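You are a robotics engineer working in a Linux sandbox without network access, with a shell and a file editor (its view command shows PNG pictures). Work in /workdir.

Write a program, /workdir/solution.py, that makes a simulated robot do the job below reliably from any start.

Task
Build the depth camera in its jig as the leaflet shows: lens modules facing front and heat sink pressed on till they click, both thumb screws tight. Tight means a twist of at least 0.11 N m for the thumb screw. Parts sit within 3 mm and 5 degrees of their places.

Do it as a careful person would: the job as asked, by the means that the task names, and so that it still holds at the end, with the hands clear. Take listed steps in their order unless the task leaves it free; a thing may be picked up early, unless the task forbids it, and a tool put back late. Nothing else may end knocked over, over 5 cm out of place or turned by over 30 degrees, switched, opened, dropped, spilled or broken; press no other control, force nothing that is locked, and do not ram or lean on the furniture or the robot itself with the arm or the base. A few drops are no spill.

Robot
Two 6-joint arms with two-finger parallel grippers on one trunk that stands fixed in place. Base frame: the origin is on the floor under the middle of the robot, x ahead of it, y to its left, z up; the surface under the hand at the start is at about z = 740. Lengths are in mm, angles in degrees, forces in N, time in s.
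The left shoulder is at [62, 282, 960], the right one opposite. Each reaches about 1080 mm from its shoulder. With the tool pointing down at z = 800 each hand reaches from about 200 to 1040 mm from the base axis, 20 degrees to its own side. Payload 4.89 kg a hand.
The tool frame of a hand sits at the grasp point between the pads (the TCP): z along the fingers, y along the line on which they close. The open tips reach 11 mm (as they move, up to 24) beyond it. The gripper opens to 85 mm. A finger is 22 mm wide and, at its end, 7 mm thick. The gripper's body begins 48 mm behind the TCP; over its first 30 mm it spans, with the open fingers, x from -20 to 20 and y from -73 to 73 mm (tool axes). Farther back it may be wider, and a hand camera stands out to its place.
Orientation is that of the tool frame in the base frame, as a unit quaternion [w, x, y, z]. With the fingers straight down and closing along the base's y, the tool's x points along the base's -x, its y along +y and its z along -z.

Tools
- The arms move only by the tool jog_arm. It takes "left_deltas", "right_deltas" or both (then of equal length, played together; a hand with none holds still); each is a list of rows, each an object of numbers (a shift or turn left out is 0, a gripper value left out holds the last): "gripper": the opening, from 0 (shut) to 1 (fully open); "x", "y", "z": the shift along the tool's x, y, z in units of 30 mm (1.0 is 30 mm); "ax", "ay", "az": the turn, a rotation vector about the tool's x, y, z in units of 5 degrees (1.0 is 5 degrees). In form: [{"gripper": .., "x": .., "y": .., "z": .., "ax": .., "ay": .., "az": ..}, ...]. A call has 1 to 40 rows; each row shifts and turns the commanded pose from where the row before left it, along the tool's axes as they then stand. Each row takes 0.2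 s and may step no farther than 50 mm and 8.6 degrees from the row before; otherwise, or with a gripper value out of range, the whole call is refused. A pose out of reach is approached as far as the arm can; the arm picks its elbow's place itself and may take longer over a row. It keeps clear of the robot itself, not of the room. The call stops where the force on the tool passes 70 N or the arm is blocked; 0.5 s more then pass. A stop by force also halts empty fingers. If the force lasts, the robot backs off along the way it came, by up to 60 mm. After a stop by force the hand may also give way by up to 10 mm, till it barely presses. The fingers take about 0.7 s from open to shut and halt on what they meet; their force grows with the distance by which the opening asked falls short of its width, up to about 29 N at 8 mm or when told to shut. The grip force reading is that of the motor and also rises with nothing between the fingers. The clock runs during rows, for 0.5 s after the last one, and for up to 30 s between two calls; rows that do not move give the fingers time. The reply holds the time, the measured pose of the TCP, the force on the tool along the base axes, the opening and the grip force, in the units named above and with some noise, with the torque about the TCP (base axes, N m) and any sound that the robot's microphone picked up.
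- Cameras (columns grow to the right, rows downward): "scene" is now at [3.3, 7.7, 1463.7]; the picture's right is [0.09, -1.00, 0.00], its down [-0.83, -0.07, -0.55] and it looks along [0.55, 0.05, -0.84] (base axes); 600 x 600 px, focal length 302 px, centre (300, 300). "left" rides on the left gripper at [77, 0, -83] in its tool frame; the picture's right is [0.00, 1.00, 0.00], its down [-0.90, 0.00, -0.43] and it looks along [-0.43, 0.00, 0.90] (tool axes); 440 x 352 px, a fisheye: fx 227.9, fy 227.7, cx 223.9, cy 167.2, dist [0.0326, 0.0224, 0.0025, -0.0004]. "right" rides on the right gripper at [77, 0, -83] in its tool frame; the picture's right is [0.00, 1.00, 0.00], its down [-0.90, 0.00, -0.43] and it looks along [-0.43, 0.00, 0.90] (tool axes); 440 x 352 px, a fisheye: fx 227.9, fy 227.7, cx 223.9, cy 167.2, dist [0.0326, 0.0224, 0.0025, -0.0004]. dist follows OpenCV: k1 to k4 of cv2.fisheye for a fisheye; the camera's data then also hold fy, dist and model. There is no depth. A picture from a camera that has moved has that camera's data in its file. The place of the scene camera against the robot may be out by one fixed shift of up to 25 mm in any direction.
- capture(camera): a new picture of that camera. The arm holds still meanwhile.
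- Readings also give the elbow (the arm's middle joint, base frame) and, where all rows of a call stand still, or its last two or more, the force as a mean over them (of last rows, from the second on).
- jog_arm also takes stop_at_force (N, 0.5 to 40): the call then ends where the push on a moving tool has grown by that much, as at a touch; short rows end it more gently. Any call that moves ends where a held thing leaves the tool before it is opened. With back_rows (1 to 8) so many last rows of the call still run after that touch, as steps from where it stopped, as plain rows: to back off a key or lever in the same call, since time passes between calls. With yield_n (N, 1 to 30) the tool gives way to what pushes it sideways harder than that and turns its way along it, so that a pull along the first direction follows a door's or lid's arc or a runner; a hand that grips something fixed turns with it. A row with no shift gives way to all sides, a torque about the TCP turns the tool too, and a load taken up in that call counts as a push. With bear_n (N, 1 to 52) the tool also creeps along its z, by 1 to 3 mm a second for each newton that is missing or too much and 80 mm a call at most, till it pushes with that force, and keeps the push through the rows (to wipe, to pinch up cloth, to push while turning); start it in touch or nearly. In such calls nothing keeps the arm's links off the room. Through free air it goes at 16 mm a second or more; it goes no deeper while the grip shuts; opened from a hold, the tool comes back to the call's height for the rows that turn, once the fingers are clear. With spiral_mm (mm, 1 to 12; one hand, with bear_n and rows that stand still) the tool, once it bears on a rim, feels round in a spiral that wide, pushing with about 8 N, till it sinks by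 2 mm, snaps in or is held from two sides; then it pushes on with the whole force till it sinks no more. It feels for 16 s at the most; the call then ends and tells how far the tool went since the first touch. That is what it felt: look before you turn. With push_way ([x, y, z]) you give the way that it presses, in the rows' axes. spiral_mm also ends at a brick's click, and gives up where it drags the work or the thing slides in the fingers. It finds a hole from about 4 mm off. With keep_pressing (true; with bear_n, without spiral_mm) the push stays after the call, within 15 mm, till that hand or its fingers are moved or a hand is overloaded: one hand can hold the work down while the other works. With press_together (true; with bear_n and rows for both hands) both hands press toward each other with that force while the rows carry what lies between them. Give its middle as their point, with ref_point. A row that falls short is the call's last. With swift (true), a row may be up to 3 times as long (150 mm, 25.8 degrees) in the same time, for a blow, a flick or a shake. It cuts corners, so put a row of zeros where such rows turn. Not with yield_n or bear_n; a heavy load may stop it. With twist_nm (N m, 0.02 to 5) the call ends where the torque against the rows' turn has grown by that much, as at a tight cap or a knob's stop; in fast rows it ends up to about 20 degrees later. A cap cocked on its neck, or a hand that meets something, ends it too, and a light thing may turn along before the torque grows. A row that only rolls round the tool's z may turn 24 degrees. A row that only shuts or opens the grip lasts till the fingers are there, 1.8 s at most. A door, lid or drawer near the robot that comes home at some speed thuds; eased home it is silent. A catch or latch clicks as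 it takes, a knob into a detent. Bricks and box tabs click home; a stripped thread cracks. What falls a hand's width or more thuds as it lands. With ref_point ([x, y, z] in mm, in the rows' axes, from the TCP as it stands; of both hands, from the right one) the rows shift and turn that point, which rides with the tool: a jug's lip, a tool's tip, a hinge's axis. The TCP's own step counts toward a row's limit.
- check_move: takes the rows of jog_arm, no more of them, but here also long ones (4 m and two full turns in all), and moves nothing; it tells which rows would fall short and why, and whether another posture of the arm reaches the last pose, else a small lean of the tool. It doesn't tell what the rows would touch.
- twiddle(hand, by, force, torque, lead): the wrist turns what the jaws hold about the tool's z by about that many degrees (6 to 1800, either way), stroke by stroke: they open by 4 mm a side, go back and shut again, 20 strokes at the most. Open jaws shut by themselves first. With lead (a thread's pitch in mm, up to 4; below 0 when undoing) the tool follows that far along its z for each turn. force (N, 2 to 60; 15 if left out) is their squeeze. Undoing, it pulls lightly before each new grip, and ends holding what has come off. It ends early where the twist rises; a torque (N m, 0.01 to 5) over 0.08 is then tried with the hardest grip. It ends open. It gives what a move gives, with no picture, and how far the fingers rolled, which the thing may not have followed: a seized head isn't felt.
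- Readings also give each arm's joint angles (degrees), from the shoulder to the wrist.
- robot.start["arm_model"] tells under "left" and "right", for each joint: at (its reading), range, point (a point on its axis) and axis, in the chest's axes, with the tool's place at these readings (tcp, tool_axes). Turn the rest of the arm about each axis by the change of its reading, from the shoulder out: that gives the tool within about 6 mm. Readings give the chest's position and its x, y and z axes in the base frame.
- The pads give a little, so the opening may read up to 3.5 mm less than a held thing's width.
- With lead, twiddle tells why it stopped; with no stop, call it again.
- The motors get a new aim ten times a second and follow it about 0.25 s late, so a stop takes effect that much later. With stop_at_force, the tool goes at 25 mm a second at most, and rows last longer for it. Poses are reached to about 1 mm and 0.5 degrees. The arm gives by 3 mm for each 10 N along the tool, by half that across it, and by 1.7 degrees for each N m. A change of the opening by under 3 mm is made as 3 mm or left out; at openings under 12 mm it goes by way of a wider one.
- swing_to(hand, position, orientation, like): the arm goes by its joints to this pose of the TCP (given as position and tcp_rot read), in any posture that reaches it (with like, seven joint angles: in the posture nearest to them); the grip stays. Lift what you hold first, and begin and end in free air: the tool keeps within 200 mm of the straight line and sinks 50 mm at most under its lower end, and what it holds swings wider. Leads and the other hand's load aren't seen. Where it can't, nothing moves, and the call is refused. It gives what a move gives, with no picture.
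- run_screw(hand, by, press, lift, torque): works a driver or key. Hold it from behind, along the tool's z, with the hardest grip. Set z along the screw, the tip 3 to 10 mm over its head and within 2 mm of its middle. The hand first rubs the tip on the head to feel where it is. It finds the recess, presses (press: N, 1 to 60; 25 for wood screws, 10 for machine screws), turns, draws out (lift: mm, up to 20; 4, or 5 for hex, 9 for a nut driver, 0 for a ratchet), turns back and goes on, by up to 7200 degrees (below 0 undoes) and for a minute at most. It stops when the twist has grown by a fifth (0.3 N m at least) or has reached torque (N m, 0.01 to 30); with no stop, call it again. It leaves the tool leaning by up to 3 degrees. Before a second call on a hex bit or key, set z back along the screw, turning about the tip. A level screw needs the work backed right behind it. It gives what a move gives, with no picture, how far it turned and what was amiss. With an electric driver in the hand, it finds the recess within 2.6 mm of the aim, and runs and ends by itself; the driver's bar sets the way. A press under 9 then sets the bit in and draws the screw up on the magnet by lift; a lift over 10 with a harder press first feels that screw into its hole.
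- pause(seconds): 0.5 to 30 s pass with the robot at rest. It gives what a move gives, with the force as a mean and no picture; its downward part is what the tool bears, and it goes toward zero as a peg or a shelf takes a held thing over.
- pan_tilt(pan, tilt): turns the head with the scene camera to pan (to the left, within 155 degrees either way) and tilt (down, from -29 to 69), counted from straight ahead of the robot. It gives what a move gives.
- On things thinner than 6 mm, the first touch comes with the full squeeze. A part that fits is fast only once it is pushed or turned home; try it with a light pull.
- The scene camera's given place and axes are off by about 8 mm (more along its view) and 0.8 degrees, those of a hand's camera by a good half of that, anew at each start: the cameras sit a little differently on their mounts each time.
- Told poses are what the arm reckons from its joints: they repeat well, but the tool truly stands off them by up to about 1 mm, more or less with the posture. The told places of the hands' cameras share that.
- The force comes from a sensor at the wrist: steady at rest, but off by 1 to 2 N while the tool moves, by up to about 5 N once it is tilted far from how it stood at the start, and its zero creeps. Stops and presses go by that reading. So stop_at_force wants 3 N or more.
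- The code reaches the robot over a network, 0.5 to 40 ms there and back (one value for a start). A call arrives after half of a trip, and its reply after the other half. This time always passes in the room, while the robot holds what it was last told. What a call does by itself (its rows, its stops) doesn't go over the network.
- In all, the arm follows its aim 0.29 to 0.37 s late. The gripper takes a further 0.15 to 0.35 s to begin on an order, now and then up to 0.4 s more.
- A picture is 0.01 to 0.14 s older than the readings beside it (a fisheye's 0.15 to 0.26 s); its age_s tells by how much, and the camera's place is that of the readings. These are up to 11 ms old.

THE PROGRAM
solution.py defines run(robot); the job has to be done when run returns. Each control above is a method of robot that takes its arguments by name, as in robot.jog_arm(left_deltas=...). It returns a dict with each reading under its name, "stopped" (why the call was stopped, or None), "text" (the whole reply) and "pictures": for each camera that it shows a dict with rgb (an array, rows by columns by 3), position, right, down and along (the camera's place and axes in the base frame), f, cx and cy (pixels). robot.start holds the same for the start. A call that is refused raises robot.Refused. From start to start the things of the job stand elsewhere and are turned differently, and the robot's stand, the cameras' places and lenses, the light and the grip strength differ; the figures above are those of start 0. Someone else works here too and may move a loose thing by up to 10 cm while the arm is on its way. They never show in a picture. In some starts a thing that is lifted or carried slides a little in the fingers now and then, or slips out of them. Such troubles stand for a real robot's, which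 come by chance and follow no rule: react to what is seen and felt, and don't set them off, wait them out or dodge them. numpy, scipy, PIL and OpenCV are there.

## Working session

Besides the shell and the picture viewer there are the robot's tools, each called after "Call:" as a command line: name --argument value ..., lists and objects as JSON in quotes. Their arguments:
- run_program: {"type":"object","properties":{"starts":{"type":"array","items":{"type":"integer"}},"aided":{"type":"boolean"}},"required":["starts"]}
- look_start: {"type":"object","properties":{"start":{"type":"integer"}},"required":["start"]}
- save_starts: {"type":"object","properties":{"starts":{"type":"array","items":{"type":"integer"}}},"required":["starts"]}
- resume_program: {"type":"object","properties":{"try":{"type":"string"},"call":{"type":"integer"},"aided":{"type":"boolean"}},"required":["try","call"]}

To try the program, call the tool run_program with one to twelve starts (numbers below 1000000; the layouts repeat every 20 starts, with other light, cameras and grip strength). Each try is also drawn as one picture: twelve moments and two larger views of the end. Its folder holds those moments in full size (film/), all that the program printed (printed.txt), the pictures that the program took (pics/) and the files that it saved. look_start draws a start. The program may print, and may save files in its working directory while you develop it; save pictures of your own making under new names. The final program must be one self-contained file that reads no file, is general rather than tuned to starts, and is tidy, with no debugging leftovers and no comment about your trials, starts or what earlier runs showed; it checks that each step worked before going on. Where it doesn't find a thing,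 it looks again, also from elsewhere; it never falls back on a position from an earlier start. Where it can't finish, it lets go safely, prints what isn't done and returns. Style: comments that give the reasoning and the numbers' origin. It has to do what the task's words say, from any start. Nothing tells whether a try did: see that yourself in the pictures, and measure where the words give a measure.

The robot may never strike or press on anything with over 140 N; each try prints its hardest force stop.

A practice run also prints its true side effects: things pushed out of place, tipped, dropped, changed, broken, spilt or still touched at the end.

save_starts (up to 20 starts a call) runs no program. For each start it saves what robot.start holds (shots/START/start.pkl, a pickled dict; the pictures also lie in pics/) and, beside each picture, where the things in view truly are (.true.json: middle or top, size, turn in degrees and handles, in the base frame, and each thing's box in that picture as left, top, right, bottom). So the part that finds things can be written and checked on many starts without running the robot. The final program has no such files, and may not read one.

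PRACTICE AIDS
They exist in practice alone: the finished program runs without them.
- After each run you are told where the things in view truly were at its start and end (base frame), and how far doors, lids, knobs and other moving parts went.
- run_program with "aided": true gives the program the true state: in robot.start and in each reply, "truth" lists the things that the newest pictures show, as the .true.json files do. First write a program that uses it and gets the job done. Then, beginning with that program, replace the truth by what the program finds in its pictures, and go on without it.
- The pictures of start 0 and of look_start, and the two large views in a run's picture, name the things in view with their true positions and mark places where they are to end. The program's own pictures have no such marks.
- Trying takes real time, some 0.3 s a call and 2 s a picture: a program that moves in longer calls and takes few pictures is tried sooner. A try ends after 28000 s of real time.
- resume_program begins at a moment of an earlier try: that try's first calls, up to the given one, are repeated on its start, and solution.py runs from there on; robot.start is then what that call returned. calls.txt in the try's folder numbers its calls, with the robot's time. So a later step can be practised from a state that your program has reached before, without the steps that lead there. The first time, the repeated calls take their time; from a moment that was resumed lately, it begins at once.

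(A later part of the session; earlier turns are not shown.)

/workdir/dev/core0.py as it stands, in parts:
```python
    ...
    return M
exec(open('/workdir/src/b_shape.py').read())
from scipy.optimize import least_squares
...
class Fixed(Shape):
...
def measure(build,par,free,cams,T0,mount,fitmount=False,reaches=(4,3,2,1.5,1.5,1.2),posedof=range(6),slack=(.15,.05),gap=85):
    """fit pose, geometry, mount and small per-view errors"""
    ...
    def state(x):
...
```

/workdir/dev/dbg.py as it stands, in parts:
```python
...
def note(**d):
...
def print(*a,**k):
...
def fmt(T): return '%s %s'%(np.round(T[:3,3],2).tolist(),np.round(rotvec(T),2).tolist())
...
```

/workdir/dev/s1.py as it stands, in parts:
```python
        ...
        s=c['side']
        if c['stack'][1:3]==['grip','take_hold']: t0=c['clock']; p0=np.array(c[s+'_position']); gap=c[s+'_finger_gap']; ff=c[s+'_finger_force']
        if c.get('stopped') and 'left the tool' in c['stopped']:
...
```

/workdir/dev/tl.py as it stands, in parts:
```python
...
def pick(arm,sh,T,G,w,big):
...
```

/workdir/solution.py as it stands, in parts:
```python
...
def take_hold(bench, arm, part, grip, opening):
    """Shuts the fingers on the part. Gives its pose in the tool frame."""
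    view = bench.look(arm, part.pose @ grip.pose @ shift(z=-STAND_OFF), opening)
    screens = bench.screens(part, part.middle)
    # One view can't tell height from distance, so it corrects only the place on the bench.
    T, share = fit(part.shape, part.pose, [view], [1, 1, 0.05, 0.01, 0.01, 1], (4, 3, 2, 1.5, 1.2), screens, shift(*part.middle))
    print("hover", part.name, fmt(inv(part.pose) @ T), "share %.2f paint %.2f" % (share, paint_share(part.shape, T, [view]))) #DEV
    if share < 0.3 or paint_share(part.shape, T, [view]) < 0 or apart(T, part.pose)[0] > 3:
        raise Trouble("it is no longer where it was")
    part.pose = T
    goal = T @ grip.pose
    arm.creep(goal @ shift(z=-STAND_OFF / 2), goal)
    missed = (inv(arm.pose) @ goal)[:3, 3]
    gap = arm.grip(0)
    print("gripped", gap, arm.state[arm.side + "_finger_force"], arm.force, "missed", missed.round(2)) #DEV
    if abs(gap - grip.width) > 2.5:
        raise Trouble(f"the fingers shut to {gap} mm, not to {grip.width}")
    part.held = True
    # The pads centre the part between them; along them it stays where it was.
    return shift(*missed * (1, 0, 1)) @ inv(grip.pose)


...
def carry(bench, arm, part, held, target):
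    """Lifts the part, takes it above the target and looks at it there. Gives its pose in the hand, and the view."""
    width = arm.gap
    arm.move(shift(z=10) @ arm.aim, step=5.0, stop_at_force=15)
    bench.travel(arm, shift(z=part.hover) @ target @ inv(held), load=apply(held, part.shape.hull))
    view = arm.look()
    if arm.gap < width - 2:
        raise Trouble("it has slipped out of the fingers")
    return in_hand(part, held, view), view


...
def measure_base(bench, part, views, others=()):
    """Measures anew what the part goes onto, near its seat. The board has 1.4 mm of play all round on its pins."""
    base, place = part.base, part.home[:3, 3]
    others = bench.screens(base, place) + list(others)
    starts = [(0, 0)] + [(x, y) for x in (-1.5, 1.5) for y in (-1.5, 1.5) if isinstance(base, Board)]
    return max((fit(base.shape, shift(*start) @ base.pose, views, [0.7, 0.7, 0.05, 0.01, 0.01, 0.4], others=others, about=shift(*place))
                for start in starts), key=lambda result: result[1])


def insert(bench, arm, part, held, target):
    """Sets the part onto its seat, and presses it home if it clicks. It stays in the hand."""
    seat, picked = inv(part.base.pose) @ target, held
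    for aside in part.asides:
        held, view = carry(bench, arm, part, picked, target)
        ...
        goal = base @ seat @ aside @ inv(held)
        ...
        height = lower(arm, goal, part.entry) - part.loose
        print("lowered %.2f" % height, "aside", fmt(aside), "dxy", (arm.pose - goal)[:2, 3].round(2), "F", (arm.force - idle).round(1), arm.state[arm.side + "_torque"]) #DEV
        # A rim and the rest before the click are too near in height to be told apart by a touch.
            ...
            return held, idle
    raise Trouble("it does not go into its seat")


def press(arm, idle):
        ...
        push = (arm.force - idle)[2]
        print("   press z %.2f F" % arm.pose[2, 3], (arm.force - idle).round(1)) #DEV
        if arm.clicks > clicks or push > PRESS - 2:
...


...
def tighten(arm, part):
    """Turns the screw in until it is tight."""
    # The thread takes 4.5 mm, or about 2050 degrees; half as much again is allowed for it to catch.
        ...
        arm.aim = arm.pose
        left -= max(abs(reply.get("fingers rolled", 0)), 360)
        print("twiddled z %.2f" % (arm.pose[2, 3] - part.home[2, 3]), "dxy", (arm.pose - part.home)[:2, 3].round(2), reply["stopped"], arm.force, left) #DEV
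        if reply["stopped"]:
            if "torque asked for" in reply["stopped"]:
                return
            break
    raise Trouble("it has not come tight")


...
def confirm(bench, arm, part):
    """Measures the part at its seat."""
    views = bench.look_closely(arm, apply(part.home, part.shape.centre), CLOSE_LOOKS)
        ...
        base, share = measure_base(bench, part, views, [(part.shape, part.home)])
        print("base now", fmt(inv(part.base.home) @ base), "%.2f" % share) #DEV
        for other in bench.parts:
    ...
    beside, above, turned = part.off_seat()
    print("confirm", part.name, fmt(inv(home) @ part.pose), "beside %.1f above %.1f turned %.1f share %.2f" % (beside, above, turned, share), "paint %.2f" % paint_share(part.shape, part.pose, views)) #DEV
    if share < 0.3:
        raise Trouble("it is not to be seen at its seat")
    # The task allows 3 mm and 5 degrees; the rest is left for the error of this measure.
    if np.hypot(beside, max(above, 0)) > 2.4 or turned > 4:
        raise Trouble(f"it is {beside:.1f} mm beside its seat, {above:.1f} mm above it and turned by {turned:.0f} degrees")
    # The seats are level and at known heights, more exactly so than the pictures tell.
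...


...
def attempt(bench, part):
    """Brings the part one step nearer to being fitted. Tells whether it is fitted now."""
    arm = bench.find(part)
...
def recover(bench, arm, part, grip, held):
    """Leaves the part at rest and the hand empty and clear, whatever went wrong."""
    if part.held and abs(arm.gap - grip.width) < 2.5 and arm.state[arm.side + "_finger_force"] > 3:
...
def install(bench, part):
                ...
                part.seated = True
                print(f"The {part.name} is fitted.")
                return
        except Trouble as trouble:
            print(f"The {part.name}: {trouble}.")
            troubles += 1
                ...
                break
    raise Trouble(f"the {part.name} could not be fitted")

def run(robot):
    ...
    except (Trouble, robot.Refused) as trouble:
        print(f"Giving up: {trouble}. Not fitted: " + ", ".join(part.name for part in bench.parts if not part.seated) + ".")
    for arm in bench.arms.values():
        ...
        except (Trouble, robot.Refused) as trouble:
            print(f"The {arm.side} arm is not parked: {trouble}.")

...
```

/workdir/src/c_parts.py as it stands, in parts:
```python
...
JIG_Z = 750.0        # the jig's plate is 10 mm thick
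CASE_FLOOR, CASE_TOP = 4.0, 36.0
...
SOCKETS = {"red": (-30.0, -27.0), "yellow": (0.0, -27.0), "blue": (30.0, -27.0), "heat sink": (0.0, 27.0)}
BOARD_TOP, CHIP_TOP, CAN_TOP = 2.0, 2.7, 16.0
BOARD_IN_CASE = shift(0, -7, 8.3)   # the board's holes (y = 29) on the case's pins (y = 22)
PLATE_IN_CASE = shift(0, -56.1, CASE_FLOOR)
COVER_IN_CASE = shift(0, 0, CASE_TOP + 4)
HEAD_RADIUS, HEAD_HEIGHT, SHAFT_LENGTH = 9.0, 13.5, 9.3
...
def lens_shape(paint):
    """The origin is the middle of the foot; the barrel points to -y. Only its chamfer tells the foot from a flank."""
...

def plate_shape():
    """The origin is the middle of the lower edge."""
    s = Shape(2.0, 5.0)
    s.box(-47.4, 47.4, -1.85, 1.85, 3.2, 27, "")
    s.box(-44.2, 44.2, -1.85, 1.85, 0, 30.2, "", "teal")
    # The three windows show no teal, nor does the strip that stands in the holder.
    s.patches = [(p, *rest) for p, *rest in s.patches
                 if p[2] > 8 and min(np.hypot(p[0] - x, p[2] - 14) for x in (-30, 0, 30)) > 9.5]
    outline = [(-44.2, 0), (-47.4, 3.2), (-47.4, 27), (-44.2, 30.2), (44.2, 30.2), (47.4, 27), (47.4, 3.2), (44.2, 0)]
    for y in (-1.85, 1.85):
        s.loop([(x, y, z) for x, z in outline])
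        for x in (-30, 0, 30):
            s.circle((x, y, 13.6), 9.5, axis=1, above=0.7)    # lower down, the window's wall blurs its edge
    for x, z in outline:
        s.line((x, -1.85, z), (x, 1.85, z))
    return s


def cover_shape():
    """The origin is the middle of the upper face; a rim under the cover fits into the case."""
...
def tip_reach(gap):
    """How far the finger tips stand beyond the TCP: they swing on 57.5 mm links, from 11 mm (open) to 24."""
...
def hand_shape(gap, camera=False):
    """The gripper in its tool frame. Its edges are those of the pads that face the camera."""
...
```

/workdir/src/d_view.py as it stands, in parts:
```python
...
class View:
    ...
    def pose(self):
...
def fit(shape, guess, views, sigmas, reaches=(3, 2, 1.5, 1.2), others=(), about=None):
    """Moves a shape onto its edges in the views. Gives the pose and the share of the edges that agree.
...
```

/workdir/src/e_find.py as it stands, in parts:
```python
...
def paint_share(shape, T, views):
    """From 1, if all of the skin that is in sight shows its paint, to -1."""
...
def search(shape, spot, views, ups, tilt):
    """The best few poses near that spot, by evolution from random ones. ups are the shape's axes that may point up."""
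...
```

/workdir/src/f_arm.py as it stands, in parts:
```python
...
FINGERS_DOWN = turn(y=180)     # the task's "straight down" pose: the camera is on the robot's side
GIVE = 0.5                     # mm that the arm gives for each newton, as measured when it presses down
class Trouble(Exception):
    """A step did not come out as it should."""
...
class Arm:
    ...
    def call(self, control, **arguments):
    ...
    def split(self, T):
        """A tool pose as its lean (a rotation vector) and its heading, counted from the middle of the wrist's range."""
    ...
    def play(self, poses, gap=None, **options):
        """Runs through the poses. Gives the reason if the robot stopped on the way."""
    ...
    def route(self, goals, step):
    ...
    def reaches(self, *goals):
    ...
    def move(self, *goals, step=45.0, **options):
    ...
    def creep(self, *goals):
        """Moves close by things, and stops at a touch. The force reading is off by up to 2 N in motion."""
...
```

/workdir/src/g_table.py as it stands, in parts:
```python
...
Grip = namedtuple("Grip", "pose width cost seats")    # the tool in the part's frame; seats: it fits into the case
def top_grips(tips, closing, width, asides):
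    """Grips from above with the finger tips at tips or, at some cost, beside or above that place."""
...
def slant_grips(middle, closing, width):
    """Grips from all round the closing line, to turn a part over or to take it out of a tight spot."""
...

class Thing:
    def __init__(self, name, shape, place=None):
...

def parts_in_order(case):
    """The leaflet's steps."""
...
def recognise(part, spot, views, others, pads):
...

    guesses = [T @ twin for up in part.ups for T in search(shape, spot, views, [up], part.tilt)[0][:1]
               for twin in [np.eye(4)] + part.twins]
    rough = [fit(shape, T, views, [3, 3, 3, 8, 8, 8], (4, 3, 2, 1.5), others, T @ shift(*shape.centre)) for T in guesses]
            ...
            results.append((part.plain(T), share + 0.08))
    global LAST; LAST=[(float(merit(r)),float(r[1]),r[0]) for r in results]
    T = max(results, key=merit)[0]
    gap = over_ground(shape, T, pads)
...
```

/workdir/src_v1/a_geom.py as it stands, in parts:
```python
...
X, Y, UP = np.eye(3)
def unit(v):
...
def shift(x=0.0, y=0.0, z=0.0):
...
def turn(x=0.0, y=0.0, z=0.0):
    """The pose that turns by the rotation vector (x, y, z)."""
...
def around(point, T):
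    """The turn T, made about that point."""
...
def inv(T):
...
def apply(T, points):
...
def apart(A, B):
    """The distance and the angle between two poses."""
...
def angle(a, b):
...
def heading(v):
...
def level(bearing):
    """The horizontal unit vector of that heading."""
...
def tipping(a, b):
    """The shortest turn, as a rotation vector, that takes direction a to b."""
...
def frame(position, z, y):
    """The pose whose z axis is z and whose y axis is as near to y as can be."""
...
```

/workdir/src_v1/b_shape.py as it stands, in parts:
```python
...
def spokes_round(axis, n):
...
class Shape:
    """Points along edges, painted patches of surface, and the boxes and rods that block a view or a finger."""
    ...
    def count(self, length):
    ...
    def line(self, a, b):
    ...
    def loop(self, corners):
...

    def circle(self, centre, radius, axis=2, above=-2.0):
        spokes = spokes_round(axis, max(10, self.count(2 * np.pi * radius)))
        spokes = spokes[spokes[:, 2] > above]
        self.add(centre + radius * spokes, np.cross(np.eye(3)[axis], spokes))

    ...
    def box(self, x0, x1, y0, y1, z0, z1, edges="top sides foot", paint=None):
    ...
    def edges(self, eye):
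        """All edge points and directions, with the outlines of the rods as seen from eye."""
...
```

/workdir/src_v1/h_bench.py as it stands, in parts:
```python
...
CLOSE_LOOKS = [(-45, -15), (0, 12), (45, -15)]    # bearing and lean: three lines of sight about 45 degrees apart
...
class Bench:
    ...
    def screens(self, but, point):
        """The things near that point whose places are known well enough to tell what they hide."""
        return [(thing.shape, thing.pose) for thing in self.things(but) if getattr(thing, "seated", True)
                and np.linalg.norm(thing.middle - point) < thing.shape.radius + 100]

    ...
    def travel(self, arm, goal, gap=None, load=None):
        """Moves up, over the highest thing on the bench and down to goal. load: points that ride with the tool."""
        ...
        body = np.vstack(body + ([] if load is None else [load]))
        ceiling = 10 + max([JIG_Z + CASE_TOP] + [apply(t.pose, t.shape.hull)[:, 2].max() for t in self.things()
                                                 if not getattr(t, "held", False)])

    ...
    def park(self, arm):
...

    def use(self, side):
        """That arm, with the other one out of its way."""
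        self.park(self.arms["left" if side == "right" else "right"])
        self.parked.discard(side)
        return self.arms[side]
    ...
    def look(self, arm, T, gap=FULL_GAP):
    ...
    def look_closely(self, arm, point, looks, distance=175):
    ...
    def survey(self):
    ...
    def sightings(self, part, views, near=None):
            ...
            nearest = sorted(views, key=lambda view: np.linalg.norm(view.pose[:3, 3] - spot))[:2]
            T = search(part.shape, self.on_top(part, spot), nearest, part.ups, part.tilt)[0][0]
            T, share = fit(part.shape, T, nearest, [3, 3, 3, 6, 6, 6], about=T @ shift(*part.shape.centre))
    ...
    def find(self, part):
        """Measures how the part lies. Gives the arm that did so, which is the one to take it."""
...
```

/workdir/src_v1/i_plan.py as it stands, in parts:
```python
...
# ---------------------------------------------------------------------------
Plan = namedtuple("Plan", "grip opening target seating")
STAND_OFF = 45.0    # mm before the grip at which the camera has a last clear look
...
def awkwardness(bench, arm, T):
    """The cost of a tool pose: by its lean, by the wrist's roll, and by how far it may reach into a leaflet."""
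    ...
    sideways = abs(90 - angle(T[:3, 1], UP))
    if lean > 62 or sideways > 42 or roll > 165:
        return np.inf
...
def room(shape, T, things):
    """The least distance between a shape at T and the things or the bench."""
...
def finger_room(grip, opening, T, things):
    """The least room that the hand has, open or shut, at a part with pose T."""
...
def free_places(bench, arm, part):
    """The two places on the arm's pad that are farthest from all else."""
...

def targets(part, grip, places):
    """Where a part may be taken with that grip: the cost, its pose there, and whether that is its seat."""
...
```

View /workdir/start0/pics/000_scene.png

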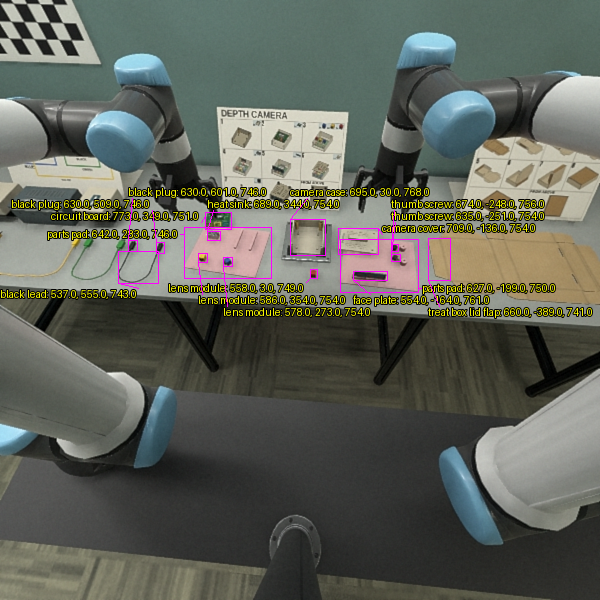

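```bash
cd /workdir && rm -rf src_v2 && cp -r src src_v2 && python3 - <<'EOF'
import re
def sub(f,a,b,n=1):
    s=open(f).read(); assert a in s,(f,a); open(f,'w').write(s.replace(a,b,n))
f='src/c_parts.py'
sub(f,'PLATE_IN_CASE = shift(0, -56.1, CASE_FLOOR)','PLATE_IN_CASE = shift(0, -55.8, CASE_FLOOR + 15.7)')
s=open(f).read(); a=s.index('def plate_shape'); b=s.index('def cover_shape')
s=s[:a]+'''def plate_shape():
    """The origin is the plate's middle. It has three windows and four chamfered corners."""
    s = Shape(2.0, 5.0)
    s.box(-47.4, 47.4, -1.85, 1.85, -12.1, 12.1, "")
    s.box(-44.2, 44.2, -1.85, 1.85, -15.3, 15.3, "", "teal")
    s.patches = [(p, *rest) for p, *rest in s.patches if min(np.hypot(p[0] - x, p[2]) for x in (-30, 0, 30)) > 9.5]
    half = [(44.2, -15.3), (47.4, -12.1), (47.4, 12.1), (44.2, 15.3)]
    outline = half + [(-x, -z) for x, z in half]
    for face in (-1, 1):
        s.loop([(x, 1.85 * face, z) for x, z in outline])
        for x in (-30, 0, 30):
            s.circle((x, 2.3 * face, 0), 9.4, axis=1)
    for x, z in outline:
        s.line((x, -1.85, z), (x, 1.85, z))
    return s


'''+s[b:]
open(f,'w').write(s)
sub('src/b_shape.py','''    def circle(self, centre, radius, axis=2, above=-2.0):
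        spokes = spokes_round(axis, max(10, self.count(2 * np.pi * radius)))
        spokes = spokes[spokes[:, 2] > above]
''','''    def circle(self, centre, radius, axis=2):
        spokes = spokes_round(axis, max(10, self.count(2 * np.pi * radius)))
''')

f='src/g_table.py'
s=open(f).read(); a=s.index('class Thing:'); b=s.index('def parts_in_order')
s=s[:a]+'''def edge_grips(thickness, width):
    """Grips across the width of a flat thing that lies on a face, at best near one of its ends."""
    return [Grip(frame((x, face * (depth - thickness / 2), 0), face * Y, way * UP) @ shift(z=-tip_reach(width)),
                 width, 60 - 2 * abs(x) + 2 * (8 - depth), False)
            for face in (1, -1) for way in (1, -1) for x in range(-30, 31, 15) for depth in (8, thickness - 0.5)]


class Thing:
    seated, hold = True, None

    def __init__(self, name, shape, place=None):
        self.name, self.shape, self.pose = name, shape, place

    @property
    def middle(self):
        return apply(self.pose, self.shape.centre)


class Part(Thing):
    """A thing that goes onto its base, at seat (in the base's frame)."""
    ups, tilts = [UP], [15]   # the axes that may point up where it lies, and by how much they may be off
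    ups_after_fall = []       # and those that may do so once it has fallen
    twins = []                # changes of its pose that leave it looking much the same
    symmetries = [np.eye(4)]  # changes of its pose in which it fits just as well
    rests = [UP]              # the axes that may point up where it is put down: each is a quarter turn from the first
    sure = 0.5                # the share of its edges that must agree in every view; look-alikes stay below it
    hover, entry = 30, 5      # mm above its seat at which it is looked at, and at which it may first touch
    clicks = False
    loose = 0.0               # mm that it stands above its seat before it is pressed or screwed home
    slack = 1.8               # mm above that up to which a touch is the seat, and not a rim
    release = 6.0             # mm by which the fingers open at the seat
    sweep = []                # the way on which it is slid over a rim, to feel for the opening
    # Where it is tried, one after the other. Arm and cameras together are good to about 1 mm.
    asides = [np.eye(4)] + [shift(*1.3 * level(bearing)) for bearing in (0, 180, 60, 240, 120, 300)]

    def __init__(self, name, shape, base, seat):
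        super().__init__(name, shape)
        self.base, self.seat = base, seat
        self.seated = self.clicked = False
        self.last_seen, self.trail, self.misfits = None, None, 0

    @property
    def home(self):
        return self.base.pose @ self.seat

    def off_seat(self):
        """By how much it is beside its seat, above it, and turned from it."""
        off = apply(inv(self.home), self.middle) - self.shape.centre
        return np.hypot(*off[:2]), off[2], min(apart(self.pose, self.home @ s)[1] for s in self.symmetries)

    def fall(self, place):
        """It has slipped on its way to that place, and may now lie any way, or lean on something."""
        self.trail = np.linspace(self.middle, place, 30)
        self.pose, self.last_seen = None, place
        self.ups, self.tilts = type(self).ups + self.ups_after_fall, type(self).tilts + [45]

    def plain(self, T):
        """One pose for all those that can't be told apart."""
        return T

    def odds(self, T):
        """What speaks for a pose besides the picture, in shares of agreeing edges."""
        return 0.0


class Board(Part):
    side, paint, size = "left", "green", 80
    grips = top_grips((0, 4, CAN_TOP - 10), Y, 12, (0, -6, 6))
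    hover = 45


class Lens(Part):
    side, size, ups, tilts, ups_after_fall = "left", 18, [UP, -Y], [25], [Y]
    twins = [around((0, 0, 10.5), turn(y=roll)) for roll in (90, 180, 270)]
    rests = [UP, X, -X, -Y]
    # In the case the fingers have room only before and behind a module: one of them bears on the barrel's rim.
    grips = (top_grips((0, -2.8, 6), Y, 21.6, (0, -3, 3))
             + slant_grips((0, -2.8, 10), Y, 21.6) + slant_grips((0, 0, 10), X, 18))
    # The rim and the rest before the click are too near in height to be told apart by a touch: the click tells.
    clicks, entry, loose, slack = True, 2.7, 1.0, 9

    def __init__(self, paint, board):
        super().__init__(paint + " lens module", lens_shape(paint), board, shift(*SOCKETS[paint], BOARD_TOP))
        self.paint = paint

    def odds(self, T):
        # The chamfer is out of sight on an upright model, which so has fewer edges that can disagree.
        # And a module that would not go in was most likely not upright.
        return 0.08 * (1 + self.misfits) * (T[2, 2] < 0.5 and np.abs(T[2, :3]).max() > 0.9999)


class Sink(Part):
    side, paint, size, ups, ups_after_fall = "left", "fins", 36, [UP, Y], [-UP, X]
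    sure = 0.6
    symmetries = [np.eye(4), turn(z=180)]
    rests = [UP, Y, -Y]
    grips = top_grips((0, 0, 7), X, 36, (0, -3, 3)) + slant_grips((0, 0, 9), X, 36) + slant_grips((0, 0, 9), Y, 18)
    clicks, entry, loose, slack = True, 2.0, 1.4, 9


class Plate(Part):
    side, paint, size, ups, tilts = "right", "teal", 94, [UP, Y], [10]
    # The lens barrels stand close behind the plate: the fingers take only its top 6.5 mm.
    grips = top_grips((0, 0, 9), Y, 4, (0, -15, 15, -30, 30)) + edge_grips(4, 31.5)
    hover, entry, slack = 42, 30, 8
    release = 10.0    # below 12 mm the gripper would first open wider
    # Its chamfers centre it from side to side, but each end has to hit a slot that is only 0.7 mm wider than it.
    sweep = [0.5 * step * Y for step in (0, 1, 2, 3, 1.5, 0, -1, -2, -3)]
    asides = [turn(z=yaw) for yaw in (0, 0.5, -0.5, 0, 1, -1)]

    def plain(self, T):
        # It looks the same every way round, and is kept as it came: with its right end on the right, and its
        # foot down. If it has fallen flat, it has toppled over its foot, which so is nearer to where it was carried.
        def merit(T):
            foot = apply(T, (0, 0, -15))
            flat = abs(T[2, 2]) < 0.6 and self.trail is not None
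            return -T[1, 0] - (np.linalg.norm((self.trail - foot)[:, :2], axis=1).min() if flat else foot[2])

        return max((T @ turn(*half_turn) for half_turn in (0 * X, 180 * X, 180 * Y, 180 * UP)), key=merit)


class Cover(Part):
    side, paint, size, tilts = "right", "beige", 100, [10]
    twins = [turn(z=180)]
    grips = top_grips((0, -2, 2.5), X, 15.5, (0, -12, 12))


class Screw(Part):
    side, paint, size, ups, tilts, ups_after_fall = "right", "black", 18, [UP, X], [25], []
    # By its paint the head is much like a ball: its axis may point any way.
    twins = [around((0, 0, HEAD_HEIGHT / 2), turn(*slant * level(bearing)))
             for slant, step in ((45, 60), (90, 30), (135, 60), (180, 360)) for bearing in range(0, 360, step)]
    sure = 0.43
    symmetries = [turn(z=bearing) for bearing in range(0, 360, 15)]
    rests = [X, -X]
    grips = ([grip for bearing in range(0, 180, 15) for grip in top_grips((0, 0, 3), level(bearing), 17.6, (0,))]
             + [grip for bearing in range(0, 180, 30) for grip in slant_grips((0, 0, 7), level(bearing), 17.6)])
    entry, loose, slack = SHAFT_LENGTH, 4.2, 2.8
    # A spiral out to 2.5 mm, in steps of 0.7 mm and with 1.1 mm between its rounds: the hole has 1.2 mm of play.
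    sweep = [0.5 * np.sqrt(n) * level(162 * np.sqrt(n)) for n in range(26)]
    asides = [np.eye(4)] * 3

    def plain(self, T):
        across = np.cross(UP, T[:3, 2])
        return frame(T[:3, 3], T[:3, 2], across if np.linalg.norm(across) > 0.01 else Y)


'''+s[b:]
s=s.replace(''', ups_after_fall = "right", "black", 18, [UP, X], [25], []''',''' = "right", "black", 18, [UP, X], [25]''')
s=s.replace('''    guesses = [T @ twin for up in part.ups for T in search(shape, spot, views, [up], part.tilt)[0][:1]
               for twin in [np.eye(4)] + part.twins]''','''    guesses = [T @ twin for up in part.ups for tilt in part.tilts for T in search(shape, spot, views, [up], tilt)[0][:1]
               for twin in [np.eye(4)] + part.twins]''')
s=s.replace('''    global LAST; LAST=[(float(merit(r)),float(r[1]),r[0]) for r in results]
''','''    global LAST; LAST=[(float(merit(r)),float(r[1]),r[0]) for r in results] #DEV
''')
open(f,'w').write(s)

f='src/h_bench.py'
sub(f,'''for thing in self.things(but) if getattr(thing, "seated", True)
''','''for thing in self.things(but) if thing.seated
''')
sub(f,'''        ceiling = 10 + max([JIG_Z + CASE_TOP] + [apply(t.pose, t.shape.hull)[:, 2].max() for t in self.things()
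                                                 if not getattr(t, "held", False)])''','''        # The margin allows for a load that has slid down in the fingers.
        ceiling = 14 + max([JIG_Z + CASE_TOP] + [apply(t.pose, t.shape.hull)[:, 2].max() for t in self.things() if not t.hold])''')
sub(f,'''    def use(self, side):
        """That arm, with the other one out of its way."""
        self.park(self.arms["left" if side == "right" else "right"])
''','''    def other(self, arm):
        return self.arms["left" if arm.side == "right" else "right"]

    def use(self, side):
        """That arm, with the other one out of its way."""
        self.park(self.other(self.arms[side]))
''')
sub(f,'''nearest, part.ups, part.tilt)[0][0]''','''nearest, part.ups, np.mean(part.tilts))[0][0]''')

f='src/i_plan.py'
sub(f,'"grip opening target seating")','"grip opening target purpose")    # the purpose is "seat", "rest" or "hand over"')
sub(f,'sideways > 42','sideways > 50')
s=open(f).read(); a=s.index('def targets')
s=s[:a]+'''def resting_poses(part, grip, places):
    """How a part may be put down at these places with that grip, each with its cost."""
    for up in part.rests:
        if angle(grip.pose[:3, 2], -up) < 62 and abs(grip.pose[:3, 1] @ up) < 0.1:
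            lying = turn(*tipping(up, UP))
            lying[:3, 3] = -apply(lying, part.shape.centre) * (1, 1, 0) - apply(lying, part.shape.hull)[:, 2].min() * UP
            for place in places:
                for yaw in range(0, 360, 30):
                    T = shift(*place) @ turn(z=yaw) @ lying
                    # Best upright and turned as in the case; else with its top to one side, where there is room to lean.
                    yield (0.1 * angle(T[:3, 0], part.home[:3, 0]) if up is UP else 200 + 30 * abs(T[0, 2])), T


def targets(bench, arm, part, grip, places):
    """Where a part may be taken with that grip: the cost, its pose there, and the purpose. Without places, to its seat."""
    if not places:
        # A screw may be set into its hole with the hand aslant, to be taken anew from above.
        if grip.seats or (isinstance(part, Screw) and angle(grip.pose[:3, 2], -UP) < 62):
            yield from ((0 if grip.seats else 100, part.home @ s, "seat") for s in part.symmetries)
    elif isinstance(part, Plate) and not grip.seats:
        # Held by its edges it can't be stood up, for one finger is under its foot. The other hand has to take it:
        # the two meet beside the case at a right angle, each leaning by 45 degrees to its own side.
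        T = shift(*bench.case.middle + (-60, -160, 65)) @ turn(x=-45 * arm.sign) @ FINGERS_DOWN @ inv(grip.pose)
        yield 150 * (T[2, 2] < 0), T, "hand over"
    else:
        yield from ((cost, T, "rest") for cost, T in resting_poses(part, grip, places))


def plan(bench, arm, part, in_seat=False):
    """The cheapest way to take the part to its seat; failing that, to a place from which that will be easier."""
    things = bench.things(part)
    picks = []
    for grip in part.grips:
        cost = grip.cost + awkwardness(bench, arm, part.pose @ grip.pose)
        if cost < np.inf and (grip.seats or not in_seat):
            # Wide open fingers forgive the most; narrower ones get past a neighbour.
            for opening, extra in ((grip.width + 14, 0), (max(grip.width + 7, 13), 5)):
                clear = finger_room(grip, opening, part.pose, things)
                picks.append((cost + extra + 4 * max(0.0, 3.5 - clear), clear, grip, opening))
                if clear > 3.5:
                    break
    if in_seat:
        return Plan(*min(picks, key=lambda pick: pick[0] + 20 * max(0.0, 1 - pick[1]))[2:], part.pose, "seat")
    # The measured poses are good to about 1 mm. As a last resort the fingers may brush a neighbour or the ground.
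    for least in (1.2, 0, -1.5):
        for places in ([], free_places(bench, arm, part)):
            options = [(cost + extra + awkwardness(bench, arm, T @ grip.pose), Plan(grip, opening, T, purpose))
                       for cost, clear, grip, opening in picks if clear > least
                       for extra, T, purpose in targets(bench, arm, part, grip, places)]
            refusals = 0
            for cost, option in sorted(options, key=lambda option: option[0]):
                grip, _, T, purpose = option
                if cost == np.inf or refusals > 40:
                    break
                if not (purpose == "seat" and grip.seats):
                    T = shift(z=part.loose * (purpose == "seat")) @ T
                    if finger_room(grip, grip.width + part.release, T, things) < 1.2:
                        continue
                    if purpose == "rest" and room(part.shape, shift(z=3) @ T, things) < 2.5:
                        continue
                start, end = part.pose @ grip.pose, T @ grip.pose
                if arm.reaches(start @ shift(z=-STAND_OFF), start, shift(z=60) @ start, shift(z=60) @ end, end):
                    print("plan", part.name, "cost %.0f" % cost, "open", option.opening, purpose, "pick", fmt(start), "lean %.0f roll %.0f" % (angle(start[:3, 2], -UP), arm.split(start)[1]), "end", fmt(end), "lean %.0f roll %.0f" % (angle(end[:3, 2], -UP), arm.split(end)[1]), "room %.1f" % finger_room(grip, option.opening, part.pose, things)) #DEV
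                    return option
                refusals += 1
    raise Trouble(f"the fingers can't get at the {part.name}")
'''
open(f,'w').write(s)
EOF
cat > src/j_job.py <<'EOF'


# ---------------------------------------------------------------------------
# The job.
# ---------------------------------------------------------------------------
PRESS = 30.0         # N: the task says that push fits take 24 N at the most; these click at about 19
TWIST = 0.16         # N m: the 0.11 asked for, and a margin for the wrist's sensor
PITCH = 0.8          # mm: the thumb screws are M5


class Hold:
    """A part in a hand. Its pose is counted in the tool frame."""

    def __init__(self, arm, grip, pose):
        self.arm, self.grip = arm, grip
        self.pose = self.as_taken = pose
        self.width, self.down = arm.gap, -arm.pose[2, :3]

    @property
    def firm(self):
        return self.arm.gap > self.width - 2


def take_hold(bench, arm, part, grip, opening):
    view = bench.look(arm, part.pose @ grip.pose @ shift(z=-STAND_OFF), opening)
    screens = bench.screens(part, part.middle)
    # One view can't tell height from distance, so it corrects only the place on the bench.
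    T, share = fit(part.shape, part.pose, [view], [1, 1, 0.05, 0.01, 0.01, 1], (4, 3, 2, 1.5, 1.2), screens, shift(*part.middle))
    print("hover", part.name, fmt(inv(part.pose) @ T), "share %.2f paint %.2f" % (share, paint_share(part.shape, T, [view]))) #DEV
    if share < 0.3 or paint_share(part.shape, T, [view]) < 0 or apart(T, part.pose)[0] > 3:
        raise Trouble("it is no longer where it was")
    part.pose = T
    goal = T @ grip.pose
    arm.creep(goal @ shift(z=-STAND_OFF / 2), goal)
    missed = (inv(arm.pose) @ goal)[:3, 3]
    # The hardest grip is needed only at the seat. 5 mm short gives 18 N, which flings less should the part slip.
    gap = arm.grip(0 if grip.seats else grip.width - 5)
    print("gripped", gap, arm.state[arm.side + "_finger_force"], arm.force, "missed", missed.round(2)) #DEV
    if abs(gap - grip.width) > 2.5:
        arm.grip(opening)
        raise Trouble(f"the fingers shut to {gap} mm, not to {grip.width}")
    # The pads centre the part between them; along them it stays where it was.
    part.hold = Hold(arm, grip, shift(*missed * (1, 0, 1)) @ inv(grip.pose))


def in_hand(part, view):
    """The part's pose in the tool frame, checked in a picture. Between the pads it slides only the way that it weighs."""
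    hold, about = part.hold, view.tool @ shift(z=20)
    downs = np.array([hold.down, -view.tool[2, :3]]) * (1, 0, 1)
    ways = unit(downs if angle(*downs) > 15 else downs[:1])

    def fitted(slide):
        T, share = fit(part.shape, view.tool @ shift(*slide) @ hold.as_taken, [view], [0.4, 0.3, 0.4, 0.3, 1, 0.3],
                       (2, 1.5, 1.2), about=about)
        return T, share - 0.08 * slide.any()    # most parts don't slide, and chance fits come that near

    T, share = max(map(fitted, [0 * UP] + [far * way for way in ways for far in np.arange(1.5, 10, 1.5)]), key=lambda result: result[1])
    print("in hand", part.name, fmt(inv(about) @ T @ inv(hold.as_taken) @ shift(z=20)), "%.2f" % share, "paint %.2f" % paint_share(part.shape, T, [view]), "gap", view.gap) #DEV
    note(kind='in_hand', part=part.name, held=hold.as_taken, tool=view.tool, tight=inv(view.tool) @ T, loose=inv(view.tool) @ T) #DEV
    return inv(view.tool) @ T


def carry(bench, part, target):
    """Lifts the part, takes it to that pose in the air and looks at it there. Gives the view."""
    hold, arm = part.hold, part.hold.arm
    arm.move(shift(z=10) @ arm.aim, step=5.0, stop_at_force=15)
    bench.travel(arm, target @ inv(hold.pose), load=apply(hold.pose, part.shape.hull))
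    view = arm.look()
    if not hold.firm:
        raise Trouble("it has slipped out of the fingers")
    hold.pose = in_hand(part, view)
    return view


def lower(arm, goal, entry):
    """Goes straight down to the goal or to a touch, which may come from the height entry on. Gives the height left."""
    start = entry + 9    # the part may have slid down by that much unseen
    if (arm.aim - goal)[2, 3] > start:
        arm.creep(shift(z=start) @ goal)
    # Slowly where a touch is to be expected: at 3.5 mm a second the arm's lag adds only 2 N to it.
    heights = [(arm.aim - goal)[2, 3]]
    while heights[-1] > -3:
        heights.append(heights[-1] - (2.5 if 8 < heights[-1] < entry - 4 else 0.7))
    arm.play([shift(z=z) @ goal for z in heights[1:]], stop_at_force=3.5)
    return (arm.pose - goal)[2, 3]


def feel(arm, part, idle):
    """Slides the part over the rim that it touches, under a push of 4 N. Tells whether it sank in."""
    rim, start = arm.pose[2, 3], shift(z=-4 * GIVE) @ arm.aim
    for step in part.sweep:
        arm.play([shift(*part.base.pose[:3, :3] @ step) @ start] * 3)
        print("   feel", np.round(step[:2], 1), "z %.2f F" % (arm.pose[2, 3] - rim), (arm.force - idle).round(1)) #DEV
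        if arm.pose[2, 3] < rim - 1:
            return True
        if np.linalg.norm((arm.force - idle)[:2]) > 6:    # more than friction: it is caught on something
            break
    return False


def measure_base(bench, part, views, others=()):
    """Measures anew what the part goes onto, near its seat. The board has 1.4 mm of play all round on its pins."""
    base, place = part.base, part.home[:3, 3]
    others = bench.screens(base, place) + list(others)
    starts = [(0, 0)] + [(x, y) for x in (-1.5, 1.5) for y in (-1.5, 1.5) if isinstance(base, Board)]
    return max((fit(base.shape, shift(*start) @ base.pose, views, [0.7, 0.7, 0.05, 0.01, 0.01, 0.4], others=others, about=shift(*place))
                for start in starts), key=lambda result: result[1])


def insert(bench, part, target):
    """Sets the part onto its seat, and presses it home if it clicks. It stays in the hand."""
    hold, arm = part.hold, part.hold.arm
    seat = inv(part.base.pose) @ target
    for aside in part.asides:
        view = carry(bench, part, shift(z=part.hover) @ target)
        # The base is measured in the same picture as the part, so that the camera's own error drops out.
        base, share = measure_base(bench, part, [view], [(part.shape, view.tool @ hold.pose)])
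        print("base", fmt(inv(part.base.pose) @ base), "%.2f" % share) #DEV
        goal, idle = base @ seat @ aside @ inv(hold.pose), arm.force
        for _ in range(4):    # the opening may have more than one step
            height = lower(arm, goal, part.entry) - part.loose
            print("lowered %.2f" % height, "aside", fmt(aside), "dxy", (arm.pose - goal)[:2, 3].round(2), "F", (arm.force - idle).round(1), arm.state[arm.side + "_torque"]) #DEV
            if height < part.slack or not feel(arm, part, idle):
                break
            goal = shift(*(arm.aim - goal)[:2, 3]) @ goal
        if height < part.slack and (not part.clicks or press(arm, part, idle)):
            part.pose = arm.pose @ hold.pose
            return
    part.misfits += 1
    raise Trouble("it does not go into its seat")


def press(arm, part, idle):
    """Presses down in steps of 6 N, and eases off again. Tells whether the part clicked."""
    clicks, start = arm.clicks, arm.pose[2, 3]
    for _ in range(12):
        push = (arm.force - idle)[2]
        print("   press z %.2f F" % arm.pose[2, 3], (arm.force - idle).round(1)) #DEV
        if arm.clicks > clicks or push > PRESS - 2 or arm.pose[2, 3] < start - part.slack - 4:
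            break
        arm.play([shift(z=-GIVE * min(6.0, PRESS - push) * t) @ arm.aim for t in (0.5, 1, 1)])
    arm.play([shift(z=GIVE * max(0.0, (arm.force - idle)[2])) @ arm.aim] * 2)
    part.clicked = arm.clicks > clicks
    return part.clicked


def tighten(arm, part):
    """Turns the screw in until it is tight."""
    # The thread takes 4.5 mm, or about 2050 degrees; half as much again is allowed for it to catch.
    left = 3100
    while left > 0:
        reply = arm.call("twiddle", hand=arm.side, by=1080, force=15, torque=TWIST, lead=PITCH)
        arm.aim, part.hold = arm.pose, None    # it ends with open fingers
        left -= max(abs(reply.get("fingers rolled", 0)), 360)
        print("twiddled z %.2f" % (arm.pose[2, 3] - part.home[2, 3]), "dxy", (arm.pose - part.home)[:2, 3].round(2), reply["stopped"], arm.force, left) #DEV
        if reply["stopped"]:
            if "torque asked for" in reply["stopped"]:
                return
            break
    raise Trouble("it has not come tight")


def let_go(arm, part):
    """Opens the fingers just enough, if they hold the part, and draws them back."""
    if part.hold and part.hold.arm is arm:
        arm.grip(arm.gap + part.release)
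        part.hold = None
    arm.move(arm.aim @ shift(z=-10), arm.aim @ shift(z=-35), step=12)


def set_down(bench, part, target):
    hold = part.hold
    carry(bench, part, shift(z=part.hover) @ target)
    lower(hold.arm, target @ inv(hold.pose), 3)
    part.pose = hold.arm.pose @ hold.pose


def hand_over(bench, part, target):
    """Passes the part to the other hand, which takes it as it has to be held at its seat."""
    given, giver, taker, origin = part.hold, part.hold.arm, bench.other(part.hold.arm), part.pose
    carry(bench, part, target)
    part.pose = part.plain(giver.pose @ given.pose)

    def cost(grip):
        # The fingers are 22 mm wide.
        beside = abs((inv(part.pose @ grip.pose) @ giver.pose)[0, 3]) > 27
        return grip.cost + awkwardness(bench, taker, part.pose @ grip.pose) if grip.seats and beside else np.inf

    grip = min(part.grips, key=cost)
    bench.parked.discard(taker.side)
    try:
        views = [bench.look(taker, part.pose @ grip.pose @ shift(x=aside, z=-back), grip.width + 20)
                 for aside, back in ((50, 110), (-20, 70))]
        part.pose, share = fit(part.shape, part.pose, views, [2] * 6, (4, 3, 2, 1.5, 1.2), [(hand_shape(round(giver.gap, 1)), giver.pose)])
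        print("hand over", fmt(inv(part.pose) @ part.plain(giver.pose @ given.pose)), "%.2f" % share) #DEV
        take_hold(bench, taker, part, grip, grip.width + 20)
    except Trouble:
        part.pose = origin
        taker.play(taker.route([taker.aim @ shift(z=-80)], 12))
        bench.park(taker)
        raise
    # Should it have to be put down again, then on its foot.
    part.pose = min(resting_poses(part, grip, free_places(bench, taker, part)), key=lambda rest: rest[0], default=(0, origin))[1]
    giver.grip(giver.gap + 14)
    giver.move(giver.aim @ shift(z=-10), giver.aim @ shift(z=-80), step=12)
    bench.park(giver)


def confirm(bench, arm, part):
    """Measures the part at its seat."""
    views = bench.look_closely(arm, apply(part.home, part.shape.centre), CLOSE_LOOKS)
    if isinstance(part.base, Part):
        # The board and the cover can shift a little under the fingers; what is fitted to them goes along.
        base, share = measure_base(bench, part, views, [(part.shape, part.home)])
        print("base now", fmt(inv(part.base.home) @ base), "%.2f" % share) #DEV
        for other in bench.parts:
            if other.base is part.base and other.seated:
                other.pose = base @ inv(part.base.pose) @ other.pose
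        part.base.pose = base
    home = min((part.home @ s for s in part.symmetries), key=lambda T: apart(T, part.pose)[1])
    middle = apply(home, part.shape.centre)
    screens = bench.screens(part, middle)
    tilt = 0.3 if isinstance(part, Screw) else 1.5    # a screw's own outline tells little of its tilt
    starts = [(0, 0, 0), (0, 0, 3), (0, 0, 6)] + [(x, y, 0) for x in (-1.5, 1.5) for y in (-1.5, 1.5)]
    part.pose, share = max((fit(part.shape, shift(*start) @ home, views, [2, 2, 2, tilt, tilt, 2], others=screens, about=shift(*middle))
                            for start in starts), key=lambda result: result[1])
    beside, above, turned = part.off_seat()
    print("confirm", part.name, fmt(inv(home) @ part.pose), "beside %.1f above %.1f turned %.1f share %.2f" % (beside, above, turned, share), "paint %.2f" % paint_share(part.shape, part.pose, views)) #DEV
    if part.clicked:    # its socket has it, and tells its place better than the pictures do
        part.pose = home
    elif share < 0.3:
        raise Trouble("it is not to be seen at its seat")
    # The task allows 3 mm and 5 degrees; the rest is left for the error of this measure.
    elif np.hypot(beside, max(above, 0)) > 2.4 or turned > 4:
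        raise Trouble(f"it is {beside:.1f} mm beside its seat, {above:.1f} mm above it and turned by {turned:.0f} degrees")
    # The seats are level and at known heights, more exactly so than the pictures tell.
    part.pose = shift(*part.pose[:2, 3], home[2, 3]) @ turn(z=heading(part.pose[:3, 0]))


def attempt(bench, part):
    """Brings the part one step nearer to being fitted. Tells whether it is fitted now."""
    arm = bench.find(part)
    beside, above, turned = part.off_seat()
    screw = isinstance(part, Screw)
    in_seat = beside < (4 if screw else 1.5) and above < part.loose + 2 and turned < (22 if screw else 4)
    if in_seat and not (screw or part.clicks):
        confirm(bench, arm, part)
        return True
    if in_seat and screw:
        part.pose = shift(z=np.clip(above, 0, part.loose)) @ part.home
    grip, opening, target, purpose = plan(bench, arm, part, in_seat)
    idle = arm.force
    try:
        take_hold(bench, arm, part, grip, opening)
        if purpose == "hand over":
            hand_over(bench, part, target)
            arm, target = part.hold.arm, part.home
        if purpose == "rest":
            set_down(bench, part, target)
        elif not in_seat:
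            insert(bench, part, target)
        elif part.clicks:
            press(arm, part, idle)
        hold = part.hold
        # A screw that has slid in the fingers is left standing in its hole, to be taken anew.
        final = purpose != "rest" and hold.grip.seats and not (screw and apart(hold.pose, hold.as_taken)[0] > 1.5)
        if final and screw:
            tighten(arm, part)
        let_go(arm, part)
    except Trouble:
        recover(bench, part.hold.arm if part.hold else arm, part)
        raise
    part.last_seen = part.middle
    if final:
        confirm(bench, arm, part)
    return final


def recover(bench, arm, part):
    """Leaves the part at rest and the hand empty and clear, whatever went wrong."""
    hold = part.hold
    if hold and hold.firm:
        try:
            set_down(bench, part, part.pose)    # where it was taken from
        except Trouble:
            if hold.firm:
                arm.play([shift(z=-z) @ arm.aim for z in np.arange(2, 100, 2)], stop_at_force=4)
                part.pose = arm.pose @ hold.pose
        part.last_seen = part.middle
    if hold and not hold.firm:
        part.fall(arm.pose[:3, 3])
    try:
        let_go(arm, part)
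    except Trouble:
        arm.play(arm.route([shift(z=40) @ arm.aim], 10))


def install(bench, part):
    troubles = 0
    for _ in range(16):
        try:
            if attempt(bench, part):
                part.seated = True
                print(f"The {part.name} is fitted.")
                return
        except Trouble as trouble:
            print(f"The {part.name}: {trouble}.")
            troubles += 1
            if troubles == 9 or isinstance(trouble, Lost):
                break
    raise Trouble(f"the {part.name} could not be fitted")


def run(robot):
    bench = Bench(robot)
    try:
        bench.survey()
        for part in bench.parts:
            install(bench, part)
    except (Trouble, robot.Refused) as trouble:
        print(f"Giving up: {trouble}. Not fitted: " + ", ".join(part.name for part in bench.parts if not part.seated) + ".")
    for arm in bench.arms.values():
        try:
            bench.park(arm)
        except (Trouble, robot.Refused) as trouble:
            print(f"The {arm.side} arm is not parked: {trouble}.")
EOF
./build.sh dev/dbg.py; cat dev/c8.py; cat dev/c13.py; grep -h "left the tool" runs/016_start4[0-5]/dev.txt | head -5; grep -n -A3 "left the tool" runs/016_start40/dev.txt | head -20
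```

```text
exec(open('/workdir/dev/data.py').read())
PADS=pickle.load(open('dev/pads.pkl','rb')); PADS={k:shift(z=745-T[2,3])@T for k,T in PADS.items()}; PS={k:pad_shape(k) for k in('left','right')}
TRUE={Board:'circuit board',Lens:'lens module',Sink:'heat sink',Plate:'face plate',Cover:'camera cover',Screw:'thumb screw'}
def truths(V,name):
    d={}
    for v in V:
        for t in v.truth:
            if t['name']==name: d.setdefault(tuple(t['centre']),t)
    return list(d.values())
parts=parts_in_order(None); R={}
for s in eval(sys.argv[1]):
    arms,V=load(s); oth=[(PS[a],PADS[s,a]) for a in PS]+[(CASE,arms['left'].case)]
    for p in parts[:-1]:
        if len(sys.argv)>2 and sys.argv[2] not in p.name: continue
        n=TRUE[type(p)]
        for tag in sorted({v.tag for v in V if v.tag.startswith('close:'+n)}):
            vs=[v for v in V if v.tag==tag]; P=np.array(eval(tag.split(':')[2]))
            if n=='lens module' and sample(vs[1].paints[p.paint],vs[1].project(P[None]+[0,0,5])[None])[0,0,0]<0: continue
            tr=[t for t in truths(vs,n) if np.linalg.norm(P-t['centre'])<3]; t=tr[0] if tr else dict(yaw=0,tilt=-1)
            t0=time.time(); T,sure=recognise(p,P+[3,-2,0],vs,oth,[PADS[s,a] for a in PS]); R[s,p.name,tag]=T
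            print(s,p.name[:12].ljust(12),'d',np.round(apply(T,p.shape.centre)-P,1),'yaw %.1f'%wrap(heading(T[:3,0])-t['yaw']),'tilt %.1f/%s'%(angle(T[:3,2],UP),t['tilt']),'z %.1f'%T[2,3],'sure %.2f'%sure,'%.1fs'%(time.time()-t0),flush=True)
            if len(sys.argv)>3: print('    ',[(round(m,2),round(sh,2),round(angle(T[:3,2],UP)),round(float(over_ground(p.shape,T,[PADS[s,a] for a in PS])),1)) for m,sh,T in sorted(LAST,key=lambda r:-r[0])[:7]])
pickle.dump(R,open('/tmp/R8_%s.pkl'%sys.argv[1],'wb'))
# offline plans
exec(open('/workdir/dev/c11.py').read())
R={}
for k in('range(0,10)','range(10,20)'): R.update(pickle.load(open('/tmp/R8_%s.pkl'%k,'rb')))
Arm.reaches=lambda s,*g:True
_p=print
for s in eval(sys.argv[1]):
    b,V=mkbench(s)
    for p in b.parts:
        Ts=[T for (s2,n,tag),T in R.items() if s2==s and n==p.name.replace('right thumb','left thumb')]
        p.pose=Ts[-1 if p.name.startswith('right') else 0] if Ts else None
    for p in b.parts:
        for it in range(4):
            if p.pose is None: p.pose=p.home; break
            across=p.middle[1]-b.case.pose[1,3]; arm=b.arms[p.side if abs(across)<150 else 'left' if across>0 else 'right']
            L=[]; print=lambda *a:L.append(' '.join(map(str,a))); t0=time.time()
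            try: pl=plan(b,arm,p)
            except Trouble as e: print=_p; print(s,e); p.pose=p.home; break
            print=_p
            if it or not pl.grip.seats or not pl.seating or pl.grip.cost or float(L[0].split('cost ')[1].split()[0])>25: print(s,'%.1fs'%(time.time()-t0),'tilt %.0f'%angle(p.pose[:3,2],UP),'gc',pl.grip.cost,__import__('re').sub(r'\] \[[^\]]*\]',']',L[0])[5:],flush=True)
            p.pose=pl.target
            if pl.seating: break
        p.seated=True
214 The face plate: the right arm stopped: stopped in row 4 (right hand): the held thing left the tool; the commanded pose is now the measured one.
46 The circuit board: the left arm stopped: stopped in row 5 (left hand): the held thing left the tool; the commanded pose is now the measured one.
495 The right thumb screw: the right arm stopped: stopped in row 11 (right hand): the held thing left the tool; the commanded pose is now the measured one.
529 The right thumb screw: the right arm stopped: stopped in row 4 (right hand): the held thing left the tool; the commanded pose is now the measured one.
88:214 The face plate: the right arm stopped: stopped in row 4 (right hand): the held thing left the tool; the commanded pose is now the measured one.
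89-218 sightings face plate [(1.71, [538.0, -164.0, 749.0])]
90-227 make_out face plate [ 538. -164.  749.] -> [523.47, -162.44, 746.93] [-54.17, 57.26, -80.29] tilt 71 sure 0.72
91-227 The face plate: the fingers can't get at the face plate.
```

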